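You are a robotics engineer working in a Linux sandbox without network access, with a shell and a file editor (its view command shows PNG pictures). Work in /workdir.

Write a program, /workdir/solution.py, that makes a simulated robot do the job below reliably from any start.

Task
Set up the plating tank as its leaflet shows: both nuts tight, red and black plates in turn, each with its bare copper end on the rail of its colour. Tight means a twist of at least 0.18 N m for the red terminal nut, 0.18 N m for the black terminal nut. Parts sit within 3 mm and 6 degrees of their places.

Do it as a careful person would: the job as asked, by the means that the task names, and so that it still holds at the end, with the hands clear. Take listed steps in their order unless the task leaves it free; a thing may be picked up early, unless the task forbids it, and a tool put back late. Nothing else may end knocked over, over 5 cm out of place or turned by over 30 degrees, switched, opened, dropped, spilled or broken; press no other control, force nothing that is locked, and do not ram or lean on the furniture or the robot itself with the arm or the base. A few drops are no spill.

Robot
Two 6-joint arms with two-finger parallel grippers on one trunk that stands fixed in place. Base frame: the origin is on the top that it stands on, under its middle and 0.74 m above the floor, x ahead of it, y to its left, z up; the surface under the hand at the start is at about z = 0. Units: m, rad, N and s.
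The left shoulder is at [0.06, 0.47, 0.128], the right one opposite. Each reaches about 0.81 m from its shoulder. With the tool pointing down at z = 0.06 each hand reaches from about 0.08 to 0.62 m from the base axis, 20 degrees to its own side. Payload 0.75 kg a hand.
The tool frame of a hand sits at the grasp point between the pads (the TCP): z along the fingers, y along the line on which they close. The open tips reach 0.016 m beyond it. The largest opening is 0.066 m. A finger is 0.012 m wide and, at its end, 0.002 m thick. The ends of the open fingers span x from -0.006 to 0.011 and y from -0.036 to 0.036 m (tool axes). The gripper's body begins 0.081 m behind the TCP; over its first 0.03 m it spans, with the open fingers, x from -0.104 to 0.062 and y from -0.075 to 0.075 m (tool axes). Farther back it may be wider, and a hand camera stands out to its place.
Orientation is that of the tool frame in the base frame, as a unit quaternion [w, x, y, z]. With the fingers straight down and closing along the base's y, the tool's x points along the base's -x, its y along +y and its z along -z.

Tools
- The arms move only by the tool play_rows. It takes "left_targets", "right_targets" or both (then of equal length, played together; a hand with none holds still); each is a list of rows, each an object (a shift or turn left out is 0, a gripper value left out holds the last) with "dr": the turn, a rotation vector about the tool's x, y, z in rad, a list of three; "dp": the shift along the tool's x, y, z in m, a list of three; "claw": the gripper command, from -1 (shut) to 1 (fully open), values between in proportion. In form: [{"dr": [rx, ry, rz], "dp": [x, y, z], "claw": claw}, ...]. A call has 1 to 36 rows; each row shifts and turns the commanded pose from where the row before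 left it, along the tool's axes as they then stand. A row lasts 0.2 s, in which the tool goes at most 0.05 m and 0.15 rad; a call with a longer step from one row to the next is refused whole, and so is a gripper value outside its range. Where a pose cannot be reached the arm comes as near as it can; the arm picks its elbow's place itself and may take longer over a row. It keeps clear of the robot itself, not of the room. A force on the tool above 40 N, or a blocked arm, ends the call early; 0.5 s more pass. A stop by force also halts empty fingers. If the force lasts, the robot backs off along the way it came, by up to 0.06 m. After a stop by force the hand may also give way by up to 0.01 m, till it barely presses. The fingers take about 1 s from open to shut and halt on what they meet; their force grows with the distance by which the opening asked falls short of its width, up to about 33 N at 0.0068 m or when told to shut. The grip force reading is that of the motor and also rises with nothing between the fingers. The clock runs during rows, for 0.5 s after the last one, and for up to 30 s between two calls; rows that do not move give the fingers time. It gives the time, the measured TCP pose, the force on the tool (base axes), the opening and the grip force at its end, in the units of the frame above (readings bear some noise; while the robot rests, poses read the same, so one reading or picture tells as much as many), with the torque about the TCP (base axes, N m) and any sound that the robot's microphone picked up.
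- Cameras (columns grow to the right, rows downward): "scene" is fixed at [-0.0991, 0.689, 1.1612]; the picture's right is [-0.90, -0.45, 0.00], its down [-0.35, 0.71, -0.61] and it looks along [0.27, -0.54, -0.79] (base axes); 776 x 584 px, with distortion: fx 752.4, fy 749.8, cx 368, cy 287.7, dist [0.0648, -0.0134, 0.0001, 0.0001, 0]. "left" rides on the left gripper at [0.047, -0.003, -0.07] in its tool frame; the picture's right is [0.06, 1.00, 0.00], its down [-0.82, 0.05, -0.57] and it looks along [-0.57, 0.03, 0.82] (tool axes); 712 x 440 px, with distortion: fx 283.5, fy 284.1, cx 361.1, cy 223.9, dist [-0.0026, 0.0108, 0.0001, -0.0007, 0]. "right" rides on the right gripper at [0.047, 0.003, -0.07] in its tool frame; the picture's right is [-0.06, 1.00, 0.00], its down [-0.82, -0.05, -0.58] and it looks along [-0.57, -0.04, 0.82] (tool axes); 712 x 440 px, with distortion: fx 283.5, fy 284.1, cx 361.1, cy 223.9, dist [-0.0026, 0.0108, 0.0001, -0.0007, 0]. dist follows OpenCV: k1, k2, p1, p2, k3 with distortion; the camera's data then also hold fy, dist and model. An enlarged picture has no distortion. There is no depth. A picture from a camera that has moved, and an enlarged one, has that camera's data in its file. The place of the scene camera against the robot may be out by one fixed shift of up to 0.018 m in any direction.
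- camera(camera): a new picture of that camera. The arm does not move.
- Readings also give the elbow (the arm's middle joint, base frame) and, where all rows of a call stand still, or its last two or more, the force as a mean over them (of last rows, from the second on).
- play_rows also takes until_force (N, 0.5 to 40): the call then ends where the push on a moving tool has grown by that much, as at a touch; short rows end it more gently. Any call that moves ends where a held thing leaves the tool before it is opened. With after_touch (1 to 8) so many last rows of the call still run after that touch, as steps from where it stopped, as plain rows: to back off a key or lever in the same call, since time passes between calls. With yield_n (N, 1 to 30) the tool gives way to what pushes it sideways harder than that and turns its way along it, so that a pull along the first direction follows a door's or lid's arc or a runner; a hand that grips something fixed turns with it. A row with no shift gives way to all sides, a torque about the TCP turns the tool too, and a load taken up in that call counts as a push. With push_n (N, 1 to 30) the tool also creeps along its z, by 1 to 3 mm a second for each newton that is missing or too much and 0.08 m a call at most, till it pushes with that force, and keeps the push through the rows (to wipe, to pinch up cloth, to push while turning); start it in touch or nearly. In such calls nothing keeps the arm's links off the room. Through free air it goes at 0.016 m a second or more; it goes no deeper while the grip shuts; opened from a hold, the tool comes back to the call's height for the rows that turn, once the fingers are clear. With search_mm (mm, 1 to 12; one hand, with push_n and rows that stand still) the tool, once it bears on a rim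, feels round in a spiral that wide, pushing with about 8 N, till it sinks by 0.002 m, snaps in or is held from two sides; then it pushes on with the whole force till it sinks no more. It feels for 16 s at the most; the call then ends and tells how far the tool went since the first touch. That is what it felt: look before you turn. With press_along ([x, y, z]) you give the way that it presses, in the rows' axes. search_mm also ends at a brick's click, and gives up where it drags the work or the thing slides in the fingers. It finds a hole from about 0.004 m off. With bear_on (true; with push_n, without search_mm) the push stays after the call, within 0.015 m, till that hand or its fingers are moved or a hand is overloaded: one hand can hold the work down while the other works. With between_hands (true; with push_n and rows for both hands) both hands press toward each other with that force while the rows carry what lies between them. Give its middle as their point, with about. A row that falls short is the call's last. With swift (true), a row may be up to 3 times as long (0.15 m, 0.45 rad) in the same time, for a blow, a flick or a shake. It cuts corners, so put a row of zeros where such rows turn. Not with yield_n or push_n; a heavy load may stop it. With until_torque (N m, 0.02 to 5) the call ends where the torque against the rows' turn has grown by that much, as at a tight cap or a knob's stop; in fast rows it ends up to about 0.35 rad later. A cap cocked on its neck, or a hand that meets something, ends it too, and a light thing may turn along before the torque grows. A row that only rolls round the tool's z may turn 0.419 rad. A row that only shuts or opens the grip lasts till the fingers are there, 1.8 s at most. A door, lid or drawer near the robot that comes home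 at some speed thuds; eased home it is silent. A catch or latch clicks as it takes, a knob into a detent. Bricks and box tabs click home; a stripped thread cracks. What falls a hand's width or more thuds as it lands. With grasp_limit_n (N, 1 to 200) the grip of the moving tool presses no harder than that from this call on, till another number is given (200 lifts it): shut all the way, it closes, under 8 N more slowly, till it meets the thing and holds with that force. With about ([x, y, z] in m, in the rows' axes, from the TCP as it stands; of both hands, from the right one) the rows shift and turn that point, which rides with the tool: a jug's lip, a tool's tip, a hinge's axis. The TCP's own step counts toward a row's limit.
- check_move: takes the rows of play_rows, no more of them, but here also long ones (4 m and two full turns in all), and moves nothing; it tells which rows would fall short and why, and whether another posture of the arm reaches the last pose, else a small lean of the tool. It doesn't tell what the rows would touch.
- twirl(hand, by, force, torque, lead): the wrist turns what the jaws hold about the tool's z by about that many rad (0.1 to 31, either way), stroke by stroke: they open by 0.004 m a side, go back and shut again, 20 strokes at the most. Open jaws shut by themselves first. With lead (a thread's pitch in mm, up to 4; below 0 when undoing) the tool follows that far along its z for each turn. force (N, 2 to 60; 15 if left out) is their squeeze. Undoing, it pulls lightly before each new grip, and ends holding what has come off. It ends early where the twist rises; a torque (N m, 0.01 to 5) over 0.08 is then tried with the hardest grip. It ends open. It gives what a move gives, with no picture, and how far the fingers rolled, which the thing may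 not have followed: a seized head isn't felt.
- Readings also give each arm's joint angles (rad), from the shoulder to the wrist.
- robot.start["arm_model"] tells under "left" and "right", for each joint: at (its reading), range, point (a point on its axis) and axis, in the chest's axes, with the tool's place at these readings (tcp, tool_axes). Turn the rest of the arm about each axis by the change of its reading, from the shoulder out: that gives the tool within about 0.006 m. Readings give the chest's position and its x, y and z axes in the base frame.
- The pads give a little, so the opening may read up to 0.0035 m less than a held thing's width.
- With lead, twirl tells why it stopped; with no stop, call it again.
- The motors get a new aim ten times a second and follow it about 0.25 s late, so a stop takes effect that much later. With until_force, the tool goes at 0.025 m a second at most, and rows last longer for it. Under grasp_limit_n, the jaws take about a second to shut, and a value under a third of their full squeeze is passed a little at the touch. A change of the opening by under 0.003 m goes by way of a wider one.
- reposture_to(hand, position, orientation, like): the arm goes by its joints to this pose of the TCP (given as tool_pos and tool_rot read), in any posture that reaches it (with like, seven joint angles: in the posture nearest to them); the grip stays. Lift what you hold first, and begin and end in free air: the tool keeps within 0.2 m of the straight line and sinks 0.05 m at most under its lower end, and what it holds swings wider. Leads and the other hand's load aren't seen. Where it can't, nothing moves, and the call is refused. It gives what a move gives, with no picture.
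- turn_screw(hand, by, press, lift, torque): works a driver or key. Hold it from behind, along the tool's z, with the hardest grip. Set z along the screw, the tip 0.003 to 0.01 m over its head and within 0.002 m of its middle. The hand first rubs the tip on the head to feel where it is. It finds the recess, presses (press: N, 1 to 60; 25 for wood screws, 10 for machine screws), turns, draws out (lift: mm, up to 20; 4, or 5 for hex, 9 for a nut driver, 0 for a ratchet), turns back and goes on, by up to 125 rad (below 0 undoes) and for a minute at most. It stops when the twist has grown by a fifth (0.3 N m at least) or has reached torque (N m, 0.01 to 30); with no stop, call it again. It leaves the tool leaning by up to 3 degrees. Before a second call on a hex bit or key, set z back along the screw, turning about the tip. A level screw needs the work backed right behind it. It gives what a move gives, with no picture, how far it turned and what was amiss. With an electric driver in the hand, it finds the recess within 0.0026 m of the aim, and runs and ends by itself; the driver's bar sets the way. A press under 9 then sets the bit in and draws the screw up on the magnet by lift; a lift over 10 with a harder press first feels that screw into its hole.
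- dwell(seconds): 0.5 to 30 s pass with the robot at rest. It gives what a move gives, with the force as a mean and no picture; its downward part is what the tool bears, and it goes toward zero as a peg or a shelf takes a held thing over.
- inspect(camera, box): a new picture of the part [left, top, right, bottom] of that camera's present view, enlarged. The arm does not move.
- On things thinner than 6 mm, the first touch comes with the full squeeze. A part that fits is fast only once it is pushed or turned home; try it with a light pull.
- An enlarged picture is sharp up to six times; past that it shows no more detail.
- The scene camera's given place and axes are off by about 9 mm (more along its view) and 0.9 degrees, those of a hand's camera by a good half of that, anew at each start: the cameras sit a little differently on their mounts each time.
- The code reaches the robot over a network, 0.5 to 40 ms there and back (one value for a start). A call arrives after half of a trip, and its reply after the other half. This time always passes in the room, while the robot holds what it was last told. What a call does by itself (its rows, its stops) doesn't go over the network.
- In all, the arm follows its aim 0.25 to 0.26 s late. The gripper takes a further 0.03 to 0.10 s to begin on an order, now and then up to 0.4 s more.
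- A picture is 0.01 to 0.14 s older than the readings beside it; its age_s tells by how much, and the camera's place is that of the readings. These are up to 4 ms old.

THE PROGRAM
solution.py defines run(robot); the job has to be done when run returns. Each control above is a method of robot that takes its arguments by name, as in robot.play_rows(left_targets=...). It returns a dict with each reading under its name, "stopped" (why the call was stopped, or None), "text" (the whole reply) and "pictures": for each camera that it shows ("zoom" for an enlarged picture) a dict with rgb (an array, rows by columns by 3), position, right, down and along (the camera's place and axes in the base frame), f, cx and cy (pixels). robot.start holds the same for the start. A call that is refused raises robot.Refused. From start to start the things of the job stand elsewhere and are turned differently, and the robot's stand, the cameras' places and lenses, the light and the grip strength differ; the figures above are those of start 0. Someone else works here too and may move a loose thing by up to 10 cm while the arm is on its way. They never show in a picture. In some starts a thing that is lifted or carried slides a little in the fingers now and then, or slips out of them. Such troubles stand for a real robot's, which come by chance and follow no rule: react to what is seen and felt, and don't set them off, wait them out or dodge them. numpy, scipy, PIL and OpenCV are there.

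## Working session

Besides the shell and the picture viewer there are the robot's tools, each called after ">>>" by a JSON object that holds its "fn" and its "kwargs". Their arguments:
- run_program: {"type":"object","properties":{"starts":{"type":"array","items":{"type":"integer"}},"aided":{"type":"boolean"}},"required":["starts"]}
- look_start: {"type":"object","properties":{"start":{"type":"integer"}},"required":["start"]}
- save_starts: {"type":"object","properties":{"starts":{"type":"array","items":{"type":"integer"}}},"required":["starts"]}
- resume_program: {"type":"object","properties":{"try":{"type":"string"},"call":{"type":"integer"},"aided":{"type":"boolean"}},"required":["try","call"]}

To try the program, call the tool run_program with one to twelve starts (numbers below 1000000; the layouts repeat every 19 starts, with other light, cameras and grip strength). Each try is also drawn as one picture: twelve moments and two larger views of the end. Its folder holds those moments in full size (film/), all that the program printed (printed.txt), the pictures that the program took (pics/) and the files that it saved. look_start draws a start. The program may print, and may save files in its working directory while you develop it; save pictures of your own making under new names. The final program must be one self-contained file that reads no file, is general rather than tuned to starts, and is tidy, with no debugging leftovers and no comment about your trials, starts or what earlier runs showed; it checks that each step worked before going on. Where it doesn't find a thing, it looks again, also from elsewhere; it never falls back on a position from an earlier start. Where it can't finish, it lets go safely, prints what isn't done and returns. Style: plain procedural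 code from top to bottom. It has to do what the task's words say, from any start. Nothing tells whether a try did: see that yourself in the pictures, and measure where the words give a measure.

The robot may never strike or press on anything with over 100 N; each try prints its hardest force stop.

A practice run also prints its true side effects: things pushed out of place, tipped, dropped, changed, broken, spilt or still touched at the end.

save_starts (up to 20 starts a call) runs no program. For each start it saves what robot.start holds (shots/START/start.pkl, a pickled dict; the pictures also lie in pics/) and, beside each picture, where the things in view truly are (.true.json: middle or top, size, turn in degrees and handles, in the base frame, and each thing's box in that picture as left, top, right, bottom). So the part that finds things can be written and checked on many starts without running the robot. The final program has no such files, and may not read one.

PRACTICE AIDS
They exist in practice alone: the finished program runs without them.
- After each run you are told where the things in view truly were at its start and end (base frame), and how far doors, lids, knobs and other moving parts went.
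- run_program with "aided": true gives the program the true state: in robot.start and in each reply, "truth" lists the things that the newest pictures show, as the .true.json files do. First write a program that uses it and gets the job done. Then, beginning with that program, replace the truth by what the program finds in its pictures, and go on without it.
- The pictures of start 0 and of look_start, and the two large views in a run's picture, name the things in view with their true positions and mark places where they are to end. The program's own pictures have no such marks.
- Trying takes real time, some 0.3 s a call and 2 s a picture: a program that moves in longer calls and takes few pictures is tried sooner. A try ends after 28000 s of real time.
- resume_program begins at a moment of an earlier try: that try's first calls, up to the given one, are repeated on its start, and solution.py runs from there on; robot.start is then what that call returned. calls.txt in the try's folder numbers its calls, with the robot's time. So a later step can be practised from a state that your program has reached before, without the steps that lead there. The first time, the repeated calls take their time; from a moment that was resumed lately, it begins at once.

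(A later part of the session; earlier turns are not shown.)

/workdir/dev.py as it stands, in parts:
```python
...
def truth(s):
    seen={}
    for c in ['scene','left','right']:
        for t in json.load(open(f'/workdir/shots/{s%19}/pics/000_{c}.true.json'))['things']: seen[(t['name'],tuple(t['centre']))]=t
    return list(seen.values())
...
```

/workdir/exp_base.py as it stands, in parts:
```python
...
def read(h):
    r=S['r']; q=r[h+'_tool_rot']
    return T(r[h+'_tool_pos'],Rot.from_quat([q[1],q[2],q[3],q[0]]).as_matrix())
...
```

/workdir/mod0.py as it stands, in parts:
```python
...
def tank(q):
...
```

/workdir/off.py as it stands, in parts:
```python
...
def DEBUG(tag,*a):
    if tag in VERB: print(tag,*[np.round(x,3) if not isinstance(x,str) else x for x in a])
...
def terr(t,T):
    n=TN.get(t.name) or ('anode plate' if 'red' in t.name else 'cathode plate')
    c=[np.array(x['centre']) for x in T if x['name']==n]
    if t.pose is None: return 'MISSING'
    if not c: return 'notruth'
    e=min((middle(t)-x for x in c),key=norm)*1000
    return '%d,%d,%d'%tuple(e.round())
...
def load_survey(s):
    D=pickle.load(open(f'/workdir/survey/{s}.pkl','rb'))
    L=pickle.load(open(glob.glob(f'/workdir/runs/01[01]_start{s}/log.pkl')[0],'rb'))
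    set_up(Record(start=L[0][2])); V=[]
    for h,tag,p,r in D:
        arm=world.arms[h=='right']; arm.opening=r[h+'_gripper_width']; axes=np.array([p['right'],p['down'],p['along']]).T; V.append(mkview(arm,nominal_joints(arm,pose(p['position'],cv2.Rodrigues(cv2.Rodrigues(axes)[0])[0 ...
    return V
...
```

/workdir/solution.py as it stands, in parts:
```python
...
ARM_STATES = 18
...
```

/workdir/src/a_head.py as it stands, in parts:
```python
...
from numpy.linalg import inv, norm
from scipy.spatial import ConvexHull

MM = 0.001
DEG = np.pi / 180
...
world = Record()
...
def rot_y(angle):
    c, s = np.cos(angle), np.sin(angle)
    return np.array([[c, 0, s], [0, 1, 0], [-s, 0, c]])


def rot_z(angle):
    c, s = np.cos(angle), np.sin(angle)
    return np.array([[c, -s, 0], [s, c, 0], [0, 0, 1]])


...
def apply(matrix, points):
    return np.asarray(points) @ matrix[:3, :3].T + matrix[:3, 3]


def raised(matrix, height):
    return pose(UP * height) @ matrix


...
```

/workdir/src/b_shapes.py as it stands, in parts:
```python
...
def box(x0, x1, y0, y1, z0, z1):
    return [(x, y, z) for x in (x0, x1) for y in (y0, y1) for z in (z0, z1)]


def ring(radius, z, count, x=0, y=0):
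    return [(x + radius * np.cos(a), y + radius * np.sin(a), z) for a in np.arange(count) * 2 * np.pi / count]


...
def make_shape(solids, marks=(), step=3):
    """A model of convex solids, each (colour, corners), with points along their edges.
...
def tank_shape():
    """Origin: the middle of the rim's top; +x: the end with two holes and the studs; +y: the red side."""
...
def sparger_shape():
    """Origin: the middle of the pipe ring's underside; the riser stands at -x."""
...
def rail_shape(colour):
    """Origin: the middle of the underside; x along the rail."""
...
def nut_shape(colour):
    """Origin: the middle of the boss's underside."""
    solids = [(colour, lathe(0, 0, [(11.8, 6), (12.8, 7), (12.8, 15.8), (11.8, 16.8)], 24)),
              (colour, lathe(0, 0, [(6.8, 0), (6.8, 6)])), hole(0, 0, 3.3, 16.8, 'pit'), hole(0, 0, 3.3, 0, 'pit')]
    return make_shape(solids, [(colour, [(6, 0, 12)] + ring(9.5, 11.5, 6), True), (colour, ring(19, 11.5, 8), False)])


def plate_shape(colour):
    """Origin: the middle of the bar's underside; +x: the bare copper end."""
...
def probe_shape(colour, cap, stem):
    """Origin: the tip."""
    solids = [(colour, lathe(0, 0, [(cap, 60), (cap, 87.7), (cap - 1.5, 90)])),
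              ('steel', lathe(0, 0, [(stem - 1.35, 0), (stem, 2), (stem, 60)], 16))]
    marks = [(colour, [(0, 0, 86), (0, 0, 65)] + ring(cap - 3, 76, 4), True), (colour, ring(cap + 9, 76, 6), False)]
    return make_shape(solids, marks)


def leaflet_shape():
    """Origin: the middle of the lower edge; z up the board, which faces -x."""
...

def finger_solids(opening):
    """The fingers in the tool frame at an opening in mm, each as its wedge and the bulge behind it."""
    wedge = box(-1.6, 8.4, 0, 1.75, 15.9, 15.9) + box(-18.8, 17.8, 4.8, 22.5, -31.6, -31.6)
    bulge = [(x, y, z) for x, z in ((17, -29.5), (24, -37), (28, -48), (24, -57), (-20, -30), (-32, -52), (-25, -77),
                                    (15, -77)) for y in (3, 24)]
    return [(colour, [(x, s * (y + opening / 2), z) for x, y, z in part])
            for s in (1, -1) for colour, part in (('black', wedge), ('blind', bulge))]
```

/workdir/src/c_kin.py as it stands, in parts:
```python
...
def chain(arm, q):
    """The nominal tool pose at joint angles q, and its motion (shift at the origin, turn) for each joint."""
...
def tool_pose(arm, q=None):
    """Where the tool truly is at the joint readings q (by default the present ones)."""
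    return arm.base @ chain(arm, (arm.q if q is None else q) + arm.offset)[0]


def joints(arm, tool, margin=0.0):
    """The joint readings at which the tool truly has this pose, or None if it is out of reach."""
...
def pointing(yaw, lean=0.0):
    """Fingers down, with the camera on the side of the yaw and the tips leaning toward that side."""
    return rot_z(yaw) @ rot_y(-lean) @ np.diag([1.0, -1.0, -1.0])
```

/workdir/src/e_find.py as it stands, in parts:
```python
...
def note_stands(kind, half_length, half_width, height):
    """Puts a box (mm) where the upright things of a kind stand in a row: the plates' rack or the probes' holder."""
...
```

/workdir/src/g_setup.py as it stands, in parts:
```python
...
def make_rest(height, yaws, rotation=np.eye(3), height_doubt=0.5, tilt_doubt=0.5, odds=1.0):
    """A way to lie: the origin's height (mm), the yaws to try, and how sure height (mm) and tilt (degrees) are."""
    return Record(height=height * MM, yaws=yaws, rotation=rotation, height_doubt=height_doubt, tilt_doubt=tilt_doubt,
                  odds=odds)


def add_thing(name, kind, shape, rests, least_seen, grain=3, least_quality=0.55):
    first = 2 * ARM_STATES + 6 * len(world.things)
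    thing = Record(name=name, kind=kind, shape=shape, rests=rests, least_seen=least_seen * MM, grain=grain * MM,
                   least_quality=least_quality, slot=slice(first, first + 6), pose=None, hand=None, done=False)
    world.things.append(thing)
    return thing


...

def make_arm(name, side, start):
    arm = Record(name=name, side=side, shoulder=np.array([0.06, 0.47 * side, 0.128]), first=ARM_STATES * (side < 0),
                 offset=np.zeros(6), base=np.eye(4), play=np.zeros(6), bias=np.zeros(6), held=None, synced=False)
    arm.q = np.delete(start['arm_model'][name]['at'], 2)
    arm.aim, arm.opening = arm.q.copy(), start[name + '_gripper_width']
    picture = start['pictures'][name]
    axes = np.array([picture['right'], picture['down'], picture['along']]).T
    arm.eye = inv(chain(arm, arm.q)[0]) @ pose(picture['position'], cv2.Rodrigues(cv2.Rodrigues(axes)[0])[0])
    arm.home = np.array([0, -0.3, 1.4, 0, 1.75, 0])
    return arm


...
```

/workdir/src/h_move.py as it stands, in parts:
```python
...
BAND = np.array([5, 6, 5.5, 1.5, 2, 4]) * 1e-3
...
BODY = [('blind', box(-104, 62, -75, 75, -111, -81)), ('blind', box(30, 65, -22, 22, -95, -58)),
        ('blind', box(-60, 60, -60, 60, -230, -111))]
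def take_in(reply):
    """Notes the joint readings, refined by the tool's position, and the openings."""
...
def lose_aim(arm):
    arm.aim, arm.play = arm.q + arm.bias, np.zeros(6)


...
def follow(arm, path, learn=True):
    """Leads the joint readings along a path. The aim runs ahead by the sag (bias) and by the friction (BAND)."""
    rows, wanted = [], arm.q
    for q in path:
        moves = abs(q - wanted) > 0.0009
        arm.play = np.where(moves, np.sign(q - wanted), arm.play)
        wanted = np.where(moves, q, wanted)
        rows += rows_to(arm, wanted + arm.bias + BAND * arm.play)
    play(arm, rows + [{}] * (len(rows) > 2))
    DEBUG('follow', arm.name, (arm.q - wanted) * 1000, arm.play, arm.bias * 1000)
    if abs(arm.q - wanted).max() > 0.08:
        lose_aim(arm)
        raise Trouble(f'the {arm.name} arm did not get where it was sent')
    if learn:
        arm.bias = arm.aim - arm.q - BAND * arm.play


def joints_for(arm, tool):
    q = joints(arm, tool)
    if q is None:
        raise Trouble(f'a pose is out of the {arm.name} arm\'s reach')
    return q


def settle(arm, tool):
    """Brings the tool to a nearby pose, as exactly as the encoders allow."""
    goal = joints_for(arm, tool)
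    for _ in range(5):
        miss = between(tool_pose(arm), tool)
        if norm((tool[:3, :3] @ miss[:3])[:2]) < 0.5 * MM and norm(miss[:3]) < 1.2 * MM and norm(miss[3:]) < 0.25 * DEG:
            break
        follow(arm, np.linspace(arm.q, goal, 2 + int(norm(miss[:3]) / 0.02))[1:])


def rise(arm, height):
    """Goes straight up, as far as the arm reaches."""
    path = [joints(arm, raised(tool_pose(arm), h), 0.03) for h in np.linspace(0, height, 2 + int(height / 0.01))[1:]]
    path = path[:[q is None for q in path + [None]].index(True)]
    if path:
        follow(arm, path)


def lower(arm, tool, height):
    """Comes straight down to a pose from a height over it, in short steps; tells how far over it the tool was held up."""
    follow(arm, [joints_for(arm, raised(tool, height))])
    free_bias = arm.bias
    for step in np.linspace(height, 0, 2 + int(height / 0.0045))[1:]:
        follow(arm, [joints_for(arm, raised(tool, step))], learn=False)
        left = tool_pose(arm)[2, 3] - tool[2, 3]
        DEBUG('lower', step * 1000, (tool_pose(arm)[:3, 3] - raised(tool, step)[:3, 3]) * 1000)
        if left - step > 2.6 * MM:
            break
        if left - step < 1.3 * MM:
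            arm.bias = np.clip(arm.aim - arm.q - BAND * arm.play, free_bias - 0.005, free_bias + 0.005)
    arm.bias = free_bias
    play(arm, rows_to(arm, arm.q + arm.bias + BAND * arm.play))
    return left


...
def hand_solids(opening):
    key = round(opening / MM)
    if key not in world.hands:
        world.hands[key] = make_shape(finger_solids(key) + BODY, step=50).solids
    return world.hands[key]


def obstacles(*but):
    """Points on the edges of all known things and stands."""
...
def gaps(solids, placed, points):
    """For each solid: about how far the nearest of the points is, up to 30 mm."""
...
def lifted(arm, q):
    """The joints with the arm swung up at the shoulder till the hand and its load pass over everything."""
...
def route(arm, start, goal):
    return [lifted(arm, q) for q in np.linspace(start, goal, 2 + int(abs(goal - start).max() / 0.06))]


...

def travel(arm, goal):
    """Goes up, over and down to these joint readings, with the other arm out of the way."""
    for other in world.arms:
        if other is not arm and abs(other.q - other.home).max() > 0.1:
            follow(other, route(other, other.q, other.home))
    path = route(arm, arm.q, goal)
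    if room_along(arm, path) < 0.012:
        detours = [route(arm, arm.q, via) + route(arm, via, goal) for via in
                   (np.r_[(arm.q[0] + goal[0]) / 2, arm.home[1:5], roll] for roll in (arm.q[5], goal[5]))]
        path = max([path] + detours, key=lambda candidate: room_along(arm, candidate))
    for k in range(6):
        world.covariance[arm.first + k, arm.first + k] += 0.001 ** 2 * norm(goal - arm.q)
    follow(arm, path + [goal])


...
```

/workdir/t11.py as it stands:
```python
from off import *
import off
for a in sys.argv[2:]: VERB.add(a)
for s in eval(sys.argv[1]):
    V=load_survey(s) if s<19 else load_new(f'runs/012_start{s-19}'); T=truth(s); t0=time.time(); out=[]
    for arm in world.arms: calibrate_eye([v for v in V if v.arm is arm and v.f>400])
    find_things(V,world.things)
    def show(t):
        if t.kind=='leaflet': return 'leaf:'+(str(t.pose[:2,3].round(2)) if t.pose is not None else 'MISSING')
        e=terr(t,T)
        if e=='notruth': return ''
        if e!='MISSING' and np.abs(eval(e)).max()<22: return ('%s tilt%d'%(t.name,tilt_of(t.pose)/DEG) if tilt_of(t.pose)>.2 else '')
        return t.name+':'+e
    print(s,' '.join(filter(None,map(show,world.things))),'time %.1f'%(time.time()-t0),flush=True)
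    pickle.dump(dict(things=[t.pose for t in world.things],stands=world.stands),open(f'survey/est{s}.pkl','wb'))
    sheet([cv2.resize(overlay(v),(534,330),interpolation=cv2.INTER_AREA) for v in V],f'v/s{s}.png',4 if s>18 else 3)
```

```bash
cd /workdir; export OMP_NUM_THREADS=1 OPENBLAS_NUM_THREADS=1; python - <<'E'
p='src/b_shapes.py'; s=open(p).read()
s=s.replace("""    return make_shape(solids, [(colour, [(6, 0, 12)] + ring(9.5, 11.5, 6), True), (colour, ring(19, 11.5, 8), False)])""",
"""    marks = [(colour, [(7, 0, 11.5)] + ring(10, 11.5, 12)[k::3] + ring(6.5, 11.5, 6)[k::3], True) for k in range(3)]
    return make_shape(solids, marks + [(colour, ring(19, 11.5, 8), False)])""")
open(p,'w').write(s)
p='src/h_move.py'; s=open(p).read()
s=s.replace("    arm.aim, arm.play = arm.q + arm.bias, np.zeros(6)\n","""    arm.aim, arm.play, arm.synced = arm.q + arm.bias, np.zeros(6), False


def sync(arm):
    \"\"\"Sets the arm's aim outright: rows only shift it, and a stop leaves it unknown.\"\"\"
    tool = chain(arm, arm.q)[0]
    turn = Rotation.from_matrix(tool[:3, :3]).as_quat()
    arm.aim, arm.bias, arm.play, arm.synced = arm.q, np.zeros(6), np.zeros(6), True
    take_in(world.robot.reposture_to(hand=arm.name, position=tool[:3, 3].tolist(), orientation=np.roll(turn, 1).tolist(),
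                                     like=np.insert(arm.q, 2, 0).tolist()))
""")
s=s.replace("        arm.bias = arm.aim - arm.q - BAND * arm.play\n\n\ndef joints_for","        arm.bias = arm.bias + 0.6 * (wanted - arm.q)\n\n\ndef joints_for")
a=s.index("def settle"); b=s.index("def rise")
s=s[:a]+'''def astray(arm, tool):
    """How far the fingertips, or the corners of what they hold, are beside where this tool pose would put them."""
    points = apply(arm.held.pose, arm.held.shape.corners) if arm.held else np.array(box(-0.02, 0.02, -0.02, 0.02, 0, 0.016))
    return norm((apply(tool_pose(arm), points) - apply(tool, points)) * [1, 1, 0.3], axis=1).max()


def settle(arm, tool, within=0.7 * MM):
    """Brings the tool to a nearby pose, by as many small corrections as the soft joints need."""
    goal = joints_for(arm, tool)
    for attempt in range(7):
        if astray(arm, tool) < within * (1 + attempt / 8):
            break
        follow(arm, np.linspace(arm.q, goal, 2 + int(astray(arm, tool) / 0.01))[1:])
    DEBUG('settle', attempt, astray(arm, tool) * 1000)


'''+s[b:]
s=s.replace("arm.bias = np.clip(arm.aim - arm.q - BAND * arm.play, free_bias - 0.005, free_bias + 0.005)","arm.bias = np.clip(arm.bias + 0.5 * (goal - arm.q), free_bias - 0.005, free_bias + 0.005)")
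s=s.replace("        follow(arm, [joints_for(arm, raised(tool, step))], learn=False)\n","        goal = joints_for(arm, raised(tool, step))\n        follow(arm, [goal], learn=False)\n")
a=s.index("def travel"); b=s.index("    path = route(arm, arm.q, goal)")
s=s[:a]+'''def leave(arm):
    if not arm.synced:
        follow(arm, [lifted(arm, arm.q)])
        sync(arm)


def park(arm):
    if abs(arm.q - arm.home).max() > 0.1:
        leave(arm)
        follow(arm, route(arm, arm.q, arm.home))


def travel(arm, goal):
    """Goes up, over and down to these joint readings, with the other arm out of the way."""
    park(world.arms[arm.side > 0])
    leave(arm)
'''+s[b:]
open(p,'w').write(s)
p='src/a_head.py'; s=open(p).read()
s=s.replace("from scipy.spatial import ConvexHull\n","from scipy.spatial import ConvexHull, cKDTree\nfrom scipy.spatial.transform import Rotation\n")
open(p,'w').write(s)
E
python t11.py "[22,14,8]" > /tmp/a.txt 2>&1 & python t11.py "[3,11,17,6]" > /tmp/b.txt 2>&1; wait; cat /tmp/a.txt /tmp/b.txt | sort -n
```

```text
3 black plate 2:MISSING black plate 3:MISSING leaf:MISSING time 16.1
6 leaf:[ 0.48 -0.05] black nut tilt90 time 11.7
8 leaf:[ 0.42 -0.08] black nut tilt46 time 12.7
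11 leaf:[0.15 0.24] red nut tilt90 black nut tilt44 time 11.6
14 leaf:MISSING red nut tilt89 black nut tilt46 time 18.9
17 tank:-26,10,0 leaf:[0.21 0.16] red nut tilt45 black nut:70,-284,-6 time 15.3
22 leaf:[0.42 0.02] time 30.5
```

```bash
cd /workdir; export OMP_NUM_THREADS=1 OPENBLAS_NUM_THREADS=1; python - <<'E'
p='src/b_shapes.py'; s=open(p).read()
s=s.replace("def finger_solids(opening):","def finger_solids(opening, tip=(-1.6, 8.4)):").replace("wedge = box(-1.6, 8.4, 0, 1.75","wedge = box(*tip, 0, 1.75")
open(p,'w').write(s)
p='src/h_move.py'; s=open(p).read()
s=s.replace("finger_solids(key) + BODY","finger_solids(key, (-6, 11)) + BODY")
open(p,'w').write(s)
p='src/g_setup.py'; s=open(p).read()
a=s.index("def add_thing"); b=s.index("def make_arm")
s=s[:a]+'''def make_grasps(pinch, depth, floor, width, gap, yaws, cost=0.0, leans=range(-48, 49, 8), pad=2.5):
    """Ways to pinch a point of a thing (mm), so far from the fingertips and with these no lower than the floor."""
    grasps = []
    for lean in leans:
        point = np.array(pinch, float)
        point[2] = max(point[2], floor + depth * np.cos(lean * DEG) + 8.5 * abs(np.sin(lean * DEG)))
        for yaw in yaws:
            rotation = pointing(yaw * DEG, lean * DEG)
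            grasps.append(Record(tool=pose((point - rotation @ [pad, 0, 15.9 - depth]) * MM, rotation), pinch=point * MM,
                                 width=width * MM, opening=(width + 2 * gap) * MM, lean=abs(lean),
                                 cost=cost + (lean / 25) ** 2))
    return grasps


# For each kind (mm): how far it must be lifted to come free, how far over its place it begins to enter, how much of its
# outline a picture must show, how finely it is sought; and the share of the outline that must fit, and its like yaws.
KINDS = {
    'tank': (0, 0, 200, 6, 0.55, [0]),
    'leaflet': (0, 0, 150, 10, 0.35, [0]),
    'sparger': (45, 82, 200, 4, 0.45, [0]),
    'rail': (30, 12.5, 150, 4, 0.55, [0, 180]),
    'nut': (25, 7.5, 35, 3, 0.75, range(0, 360, 15)),
    'plate': (90, 70, 90, 3.5, 0.4, [0]),
    'probe': (55, 60, 35, 2, 0.55, range(0, 360, 15)),
}


def add_thing(name, kind, shape, rests, grasps=(), place=(0, 0, 0), yaw=0):
    """Lists a thing with its place (mm, degrees) in the tank's frame."""
    first, (lift, entry, least_seen, grain, least_quality, like_yaws) = 2 * ARM_STATES + 6 * len(world.things), KINDS[kind]
    thing = Record(name=name, kind=kind, shape=shape, rests=rests, grasps=grasps, lift=lift * MM, entry=entry * MM,
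                   least_seen=least_seen * MM, grain=grain * MM, least_quality=least_quality,
                   turns=[pose(rotation=rot_z(like * DEG)) for like in like_yaws],
                   place=pose(np.array(place) * MM, rot_z(yaw * DEG)), slot=slice(first, first + 6),
                   pose=None, hand=None, done=False)
    world.things.append(thing)
    return thing


def make_things():
    """Lists the things in the order in which they are sought."""
    world.things, fine, coarse = [], range(0, 360, 4), range(0, 360, 15)
    world.tank = add_thing('tank', 'tank', tank_shape(), [make_rest(95.5, fine, height_doubt=0.3, tilt_doubt=0.1)])
    grasps = make_grasps((0, 0, 19), 8, 9, 7.9, 3.5, (0, 180)) + make_grasps((0, 0, 19), 8, 9.5, 31.6, 4, (90, 270), 0.5)
    for colour, yaw, xs in (('red', 90, (-72, -24, 24, 72)), ('black', -90, (-48, 0, 48))):
        shape, rests = plate_shape(colour), [make_rest(83, fine, height_doubt=1, tilt_doubt=1.5)]
        for k, x in enumerate(xs):
            add_thing(f'{colour} plate {k + 1}', 'plate', shape, rests, grasps, (x, 0, 5), yaw)
    add_thing('sparger', 'sparger', sparger_shape(), [make_rest(8, fine, height_doubt=4, tilt_doubt=2)],
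              make_grasps((-89, 0, 109), 10, 98, 14, 5, coarse), (0.5, 0, -81.5))
    grasps = [grasp for x in (12, -12, 36, -36) for grasp in make_grasps((x, 0, 9), 6, 2.5, 13.6, 4, (0, 180), (x / 30) ** 2)]
    grasps += make_grasps((0, 0, 9), 3, 6, 38.8, 2.3, (90, 270), 3, range(-16, 17, 8))
    for colour, y in (('red', 50), ('black', -50)):
        rests = [make_rest(8, np.arange(0, 360, 2.4), height_doubt=8, tilt_doubt=5)]
        add_thing(f'{colour} rail', 'rail', rail_shape(colour), rests, grasps, (0, y, 0))
    for name, colour, cap, stem, x, y in (('heater', 'orange', 9.9, 7, -107, 0), ('probe', 'green', 7.9, 5, 107, 18),
                                          ('thermometer', 'yellow', 7.4, 3, 107, -18)):
        add_thing(name, 'probe', probe_shape(colour, cap, stem), [make_rest(8, [0], height_doubt=1, tilt_doubt=2)],
                  make_grasps((0, 0, 79), 8, 65, 2 * cap, 4, coarse), (x, y, -60))
    world.leaflet = add_thing('leaflet', 'leaflet', leaflet_shape(), [make_rest(3, range(-30, 31, 3), rot_y(30 * DEG), 2, 1)])
    rests = [make_rest(3, [0], height_doubt=5, tilt_doubt=5), make_rest(6, range(0, 360, 30), rot_y(47 * DEG), 4, 6, 0.9),
             make_rest(15, range(0, 360, 30), rot_y(90 * DEG), 4, 5, 0.9)]
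    grasps = (make_grasps((0, 0, 13), 4, 8.5, 25.6, 4, coarse, leans=(-8, 0, 8), pad=0)
              + make_grasps((0, 0, 11.4), 5, 2, 25.6, 4, coarse, 0.2, (-48, -40, -32, -24, -16, 16, 24, 32, 40, 48)))
    for colour, y in (('red', 50), ('black', -50)):
        add_thing(f'{colour} nut', 'nut', nut_shape(colour), rests, grasps, (104, y, 5))


'''+s[b:]
open(p,'w').write(s)
E
cat > src/j_plan.py <<'E'


# ---------------------------------------------------------------- planning

def strain(arm, tool, height):
    """The cost of a tool pose, and of the same a height over it, for an arm's reach."""
    low = joints(arm, tool, 0.08)
    high = None if low is None else joints(arm, raised(tool, height), 0.08)
    bend = 0 if high is None else min(low[2], high[2])
    return np.inf if bend < 0.5 else (max(0.85 - bend, 0) / 0.3) ** 2


def crowding(tool, opening, points):
    """The cost of how near the hand comes to the table and to these points."""
    solids = hand_solids(opening)
    room = gaps(solids, tool, points) / MM
    height = np.array([(solid.corners @ tool[2, :3]).min() + tool[2, 3] for solid in solids]) / MM
    tips = min(room[[0, 2]].min(), 12 if height[[0, 2]].min() > -3 else -3)
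    others = np.delete(np.minimum(room, height - 6), [0, 2]).min() - 3
    return sum((max(12 - gap, 0) / 6) ** 2 + 8 * max(1.5 - gap, 0) for gap in (tips, others))


def holds(thing, there, arms, grasps):
    """The cheapest first: (cost, arm, grasp) for taking a thing that lies at a pose."""
    points, found = obstacles(thing), []
    points = points[norm(points - there[:3, 3], axis=1) < 0.35]
    for arm in arms:
        for grasp in grasps:
            tool = there @ grasp.tool
            cost = strain(arm, tool, thing.lift) if tool[2, 2] < -0.5 and abs(tool[2, 1]) < 0.25 else np.inf
            if cost < np.inf:
                found.append((cost + grasp.cost + crowding(tool, grasp.opening, points), arm, grasp))
    return sorted((hold for hold in found if hold[0] < 40), key=lambda hold: hold[0])


def best_move(thing, choices, goal, entry):
    """Of these holds, the cheapest that also lets the arm put the thing at the goal; None if there is none."""
    points, known, best = obstacles(thing), {}, None
    points = points[norm(points - goal[:3, 3], axis=1) < 0.35]
    for cost, arm, grasp in choices:
        if best and cost >= best.cost:
            break
        for turn in thing.turns:
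            tool = goal @ turn @ grasp.tool
            key = arm.name, (tool * 3000).round().astype(int).tobytes()
            if key not in known:
                known[key] = strain(arm, tool, entry + 12 * MM)
                if known[key] < np.inf:
                    known[key] += crowding(tool, grasp.opening, points)
            if cost + known[key] < (best.cost if best else 60):
                best = Record(cost=cost + known[key], arm=arm, grasp=grasp, turn=turn, spot=None)
    return best


def final_grasps(thing):
    return [grasp for grasp in thing.grasps if thing.kind != 'nut' or grasp.lean <= 8]


def direct_move(thing, there):
    choices = holds(thing, there, world.arms, final_grasps(thing))
    return best_move(thing, choices, world.tank.pose @ thing.place, thing.entry)


E
cat > t17.py <<'E'
from off import *
ORDER=['sparger','red rail','black rail','red nut','black nut']+[f'red plate {k}' for k in (1,2,3,4)]+[f'black plate {k}' for k in (1,2,3)]+['heater','probe','thermometer']
def load_est(s):
    V=load_survey(s); E=pickle.load(open(f'survey/est{s}.pkl','rb')); T=truth(s); world.stands=E['stands']
    for t,M in zip(world.things,E['things']):
        t.pose=M
        if M is None: continue
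        if t.kind=='leaflet':
            t.pose=pose([*{0:(.55,-.07),1:(.48,.03),2:(.53,.05),3:(.42,.02),4:(.53,.17),5:(.55,.17),6:(.49,-.05),7:(.54,-.17),8:(.42,-.08),9:(.52,.03),10:(.53,-.06),11:(.47,.02),12:(.46,-.05),13:(.54,-.02),14:(.46,-.1),15:(.52,-.03),16:(.46,-.12),17:(.54,-.03),18:(.53,-.14)}[s],0],rot_y(30*DEG)); continue
        e=terr(t,T)
        if e!='notruth': M[:3,3]-=np.array(eval(e))*MM
    for k,a in (('plate',(22,52,80)),('probe',(24,18,45))): note_stands(k,*a)
    return V
if __name__=='__main__':
  for s in eval(sys.argv[1]):
    load_est(s); o=[]; t0=time.time()
    for n in ORDER:
        t=[t for t in world.things if t.name==n][0]
        if t.pose is None: o.append('?')
        else:
            m=direct_move(t,t.pose); o.append(n[0]+t.kind[:2]+':'+('NONE' if m is None else '%s%d%s/%.0f'%(m.arm.name[0].upper(),m.grasp.lean,'w'*(m.grasp.width>.03),m.cost)))
        t.pose=world.tank.pose@t.place; t.done=True
    print(s,*o,'%.0fs'%(time.time()-t0),flush=True)
E
python t11.py "range(0,19,2)" > /tmp/a.txt 2>&1 & python t11.py "range(1,19,2)" > /tmp/b.txt 2>&1; wait; python t17.py "range(0,19,2)" > /tmp/a.txt 2>&1 & python t17.py "range(1,19,2)" > /tmp/b.txt 2>&1; wait; cat /tmp/a.txt /tmp/b.txt | sort -n
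```

```text
0 ? rra:L16w/5 bra:L0/2 rnu:R0/3 bnu:L0/0 rpl:R8w/1 rpl:R0/0 rpl:R0/0 rpl:R0/0 bpl:R8w/1 bpl:R8w/1 bpl:R8w/1 hpr:L24/4 ppr:L24/2 tpr:L16/1 9s
1 ssp:L32/2 rra:L0/2 bra:L0/3 ? bnu:L0/0 rpl:R0w/1 rpl:R8/0 rpl:R16/1 rpl:R24/1 bpl:R8w/1 bpl:R16w/2 bpl:R24w/3 hpr:L32/4 ppr:L0/1 tpr:L0/0 10s
2 ssp:L0/0 rra:L0/2 bra:L16/3 rnu:NONE bnu:NONE rpl:L40w/4 rpl:R16/1 rpl:R16/1 rpl:R24/1 bpl:R16/3 bpl:R16/3 bpl:R24/4 hpr:L0/0 ppr:L32/4 tpr:L32/7 8s
3 ssp:L0/0 rra:L0/2 bra:L8/3 rnu:L8/0 bnu:NONE rpl:R0w/0 rpl:R0/0 rpl:R0/0 rpl:R0/0 bpl:R8w/1 ? ? hpr:L0/1 ppr:L24/2 tpr:L24/4 11s
4 ssp:L0/0 rra:L0/2 bra:L0/2 rnu:NONE ? rpl:L32w/4 rpl:L16w/1 rpl:L24w/2 rpl:L16w/1 bpl:L40w/5 bpl:NONE bpl:NONE hpr:L0/0 ppr:L0/1 tpr:L0/0 13s
5 ssp:L0/0 rra:L0/2 bra:L0/2 rnu:L0/0 bnu:L8/0 rpl:L16w/1 rpl:L24/1 rpl:R32/2 rpl:L32w/2 bpl:R32/5 bpl:R32/5 bpl:R32/5 hpr:L0/0 ppr:L0/1 tpr:L0/0 8s
6 ssp:L24/1 rra:L16w/5 bra:L0/2 rnu:L8/1 bnu:NONE rpl:R8w/1 rpl:R0/0 rpl:R0/0 rpl:R0/0 bpl:R8w/1 bpl:R8w/1 bpl:R8w/1 hpr:L24/4 ppr:L8/1 tpr:L0/0 8s
7 ssp:L16/0 rra:L24/4 bra:L8/4 rnu:NONE bnu:R0/0 rpl:R0w/0 rpl:R0/0 rpl:R0/0 rpl:R0/0 bpl:R8w/1 bpl:R8w/1 bpl:R8w/1 hpr:L8/1 ppr:R24/2 tpr:R24/4 10s
8 ssp:L0/0 rra:L0/2 bra:L0/2 rnu:L0/0 bnu:NONE rpl:R0w/1 rpl:R0/0 rpl:R8/0 rpl:R8/0 bpl:R8w/1 bpl:R8w/1 bpl:R8w/1 hpr:L0/1 ppr:L8/1 tpr:L16/1 9s
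9 ssp:L24/1 rra:L0/2 bra:L0/2 rnu:L8/16 bnu:L8/3 rpl:R16w/1 rpl:R24/1 rpl:R40/3 rpl:NONE bpl:R24w/2 bpl:R32w/3 bpl:R40w/8 hpr:L24/3 ppr:L0/1 tpr:L0/0 9s
10 ssp:L24/1 rra:NONE bra:L0/2 rnu:NONE bnu:L0/0 rpl:R8w/1 rpl:R0/0 rpl:R0/0 rpl:R0/0 bpl:R8w/1 bpl:R8w/1 bpl:R8w/1 hpr:L24/21 ppr:L24/2 tpr:L16/1 8s
11 ssp:L0/0 rra:L0/2 bra:L0/2 rnu:NONE bnu:NONE rpl:R16w/1 rpl:R8w/1 rpl:R0/0 rpl:R0/0 bpl:R16w/2 bpl:R8w/1 bpl:R8w/1 hpr:L0/0 ppr:L24/4 tpr:L24/4 7s
12 ssp:L0/0 rra:L0/3 bra:L0/2 rnu:NONE bnu:R8/2 rpl:R16w/1 rpl:R0/0 rpl:R0/0 rpl:R0/0 bpl:R8w/1 bpl:R8w/1 bpl:R8w/1 hpr:L0/0 ppr:R32/3 tpr:L32/7 8s
13 ssp:L40/3 rra:L32/5 bra:L0/3 rnu:L8/1 bnu:L0/0 rpl:R16w/1 rpl:R8/0 rpl:R0/0 rpl:R0/0 bpl:R8w/2 bpl:R8w/1 bpl:R8w/1 hpr:R48/33 ppr:L8/1 tpr:L0/0 7s
14 ssp:L8/0 rra:L0/3 bra:L0/2 rnu:NONE ? rpl:R24w/1 rpl:R8/0 rpl:R0/0 rpl:R0/0 bpl:R16w/2 bpl:R8w/1 bpl:R8w/1 hpr:L0/1 ppr:L8/1 tpr:L0/0 6s
15 ssp:L16/0 rra:L16w/5 bra:L0/2 rnu:L8/1 bnu:L8/24 rpl:R24w/2 rpl:R16/1 rpl:R8/0 ? bpl:R24w/2 bpl:R8w/1 bpl:R8w/1 hpr:L24/3 ppr:L8/1 tpr:L0/0 6s
16 ssp:L32/2 rra:NONE bra:L0/3 rnu:R8/4 bnu:R8/0 rpl:R0w/0 rpl:R0/0 rpl:R0/0 rpl:R0/0 bpl:R8w/1 bpl:R8w/1 bpl:R8w/1 hpr:R32/5 ppr:R24/2 tpr:L16/1 7s
17 ssp:NONE rra:NONE bra:L24/4 rnu:R8/0 bnu:NONE rpl:R0w/0 rpl:R0/0 rpl:R0/0 rpl:R0/0 bpl:R8w/1 bpl:R8w/1 bpl:R8w/1 hpr:R32/4 ppr:R16/2 tpr:L16/1 7s
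18 ssp:NONE rra:NONE bra:R16w/5 rnu:NONE bnu:L8/0 rpl:R0w/0 rpl:R0/0 rpl:R0/0 rpl:R0/0 bpl:R8w/1 bpl:R8w/1 bpl:R8w/1 hpr:R32/4 ppr:R24/2 tpr:L16/1 8s
```

```bash
cd /workdir; ls; wc -l src/* z_*.py; cat mk.sh; cat z_dev.py
```

```text
__pycache__
ba.py
dev.py
e1.py
e2.py
e3.py
e4.py
e5.py
e6.py
exp_base.py
exp_kin.py
fin.py
kin0.py
kin_test.py
mk.sh
mod0.py
mont.py
off.py
pics
plot.py
pm.py
runs
shots
solution.py
src
start0
survey
t1.py
t10.py
t11.py
t12.py
t13.py
t14.py
t15.py
t16.py
t17.py
t2.py
t3.py
t4.py
t5.py
t6.py
t7.py
t8.py
t9.py
v
vis0.py
z_dev.py
z_e7.py
   90 src/a_head.py
  154 src/b_shapes.py
   57 src/c_kin.py
  218 src/d_vision.py
  158 src/e_find.py
  102 src/g_setup.py
  202 src/h_move.py
   26 src/i_look.py
   63 src/j_plan.py
    7 z_dev.py
   15 z_e7.py
 1092 total
#!/bin/bash
cd /workdir; cat src/[a-y]_*.py z_dev.py "$@" > solution.py; python -m py_compile solution.py
import pickle, time
np.set_printoptions(precision=4, suppress=True, linewidth=200)
LOGF=None
def DEBUG(tag,*a):
    global LOGF
    if LOGF is None: LOGF=open('debug.txt','w',buffering=1)
    print(tag,*[(np.round(x,2) if np.ndim(x)==0 else np.round(x,1)) if not isinstance(x,str) else x for x in a],file=LOGF)
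```

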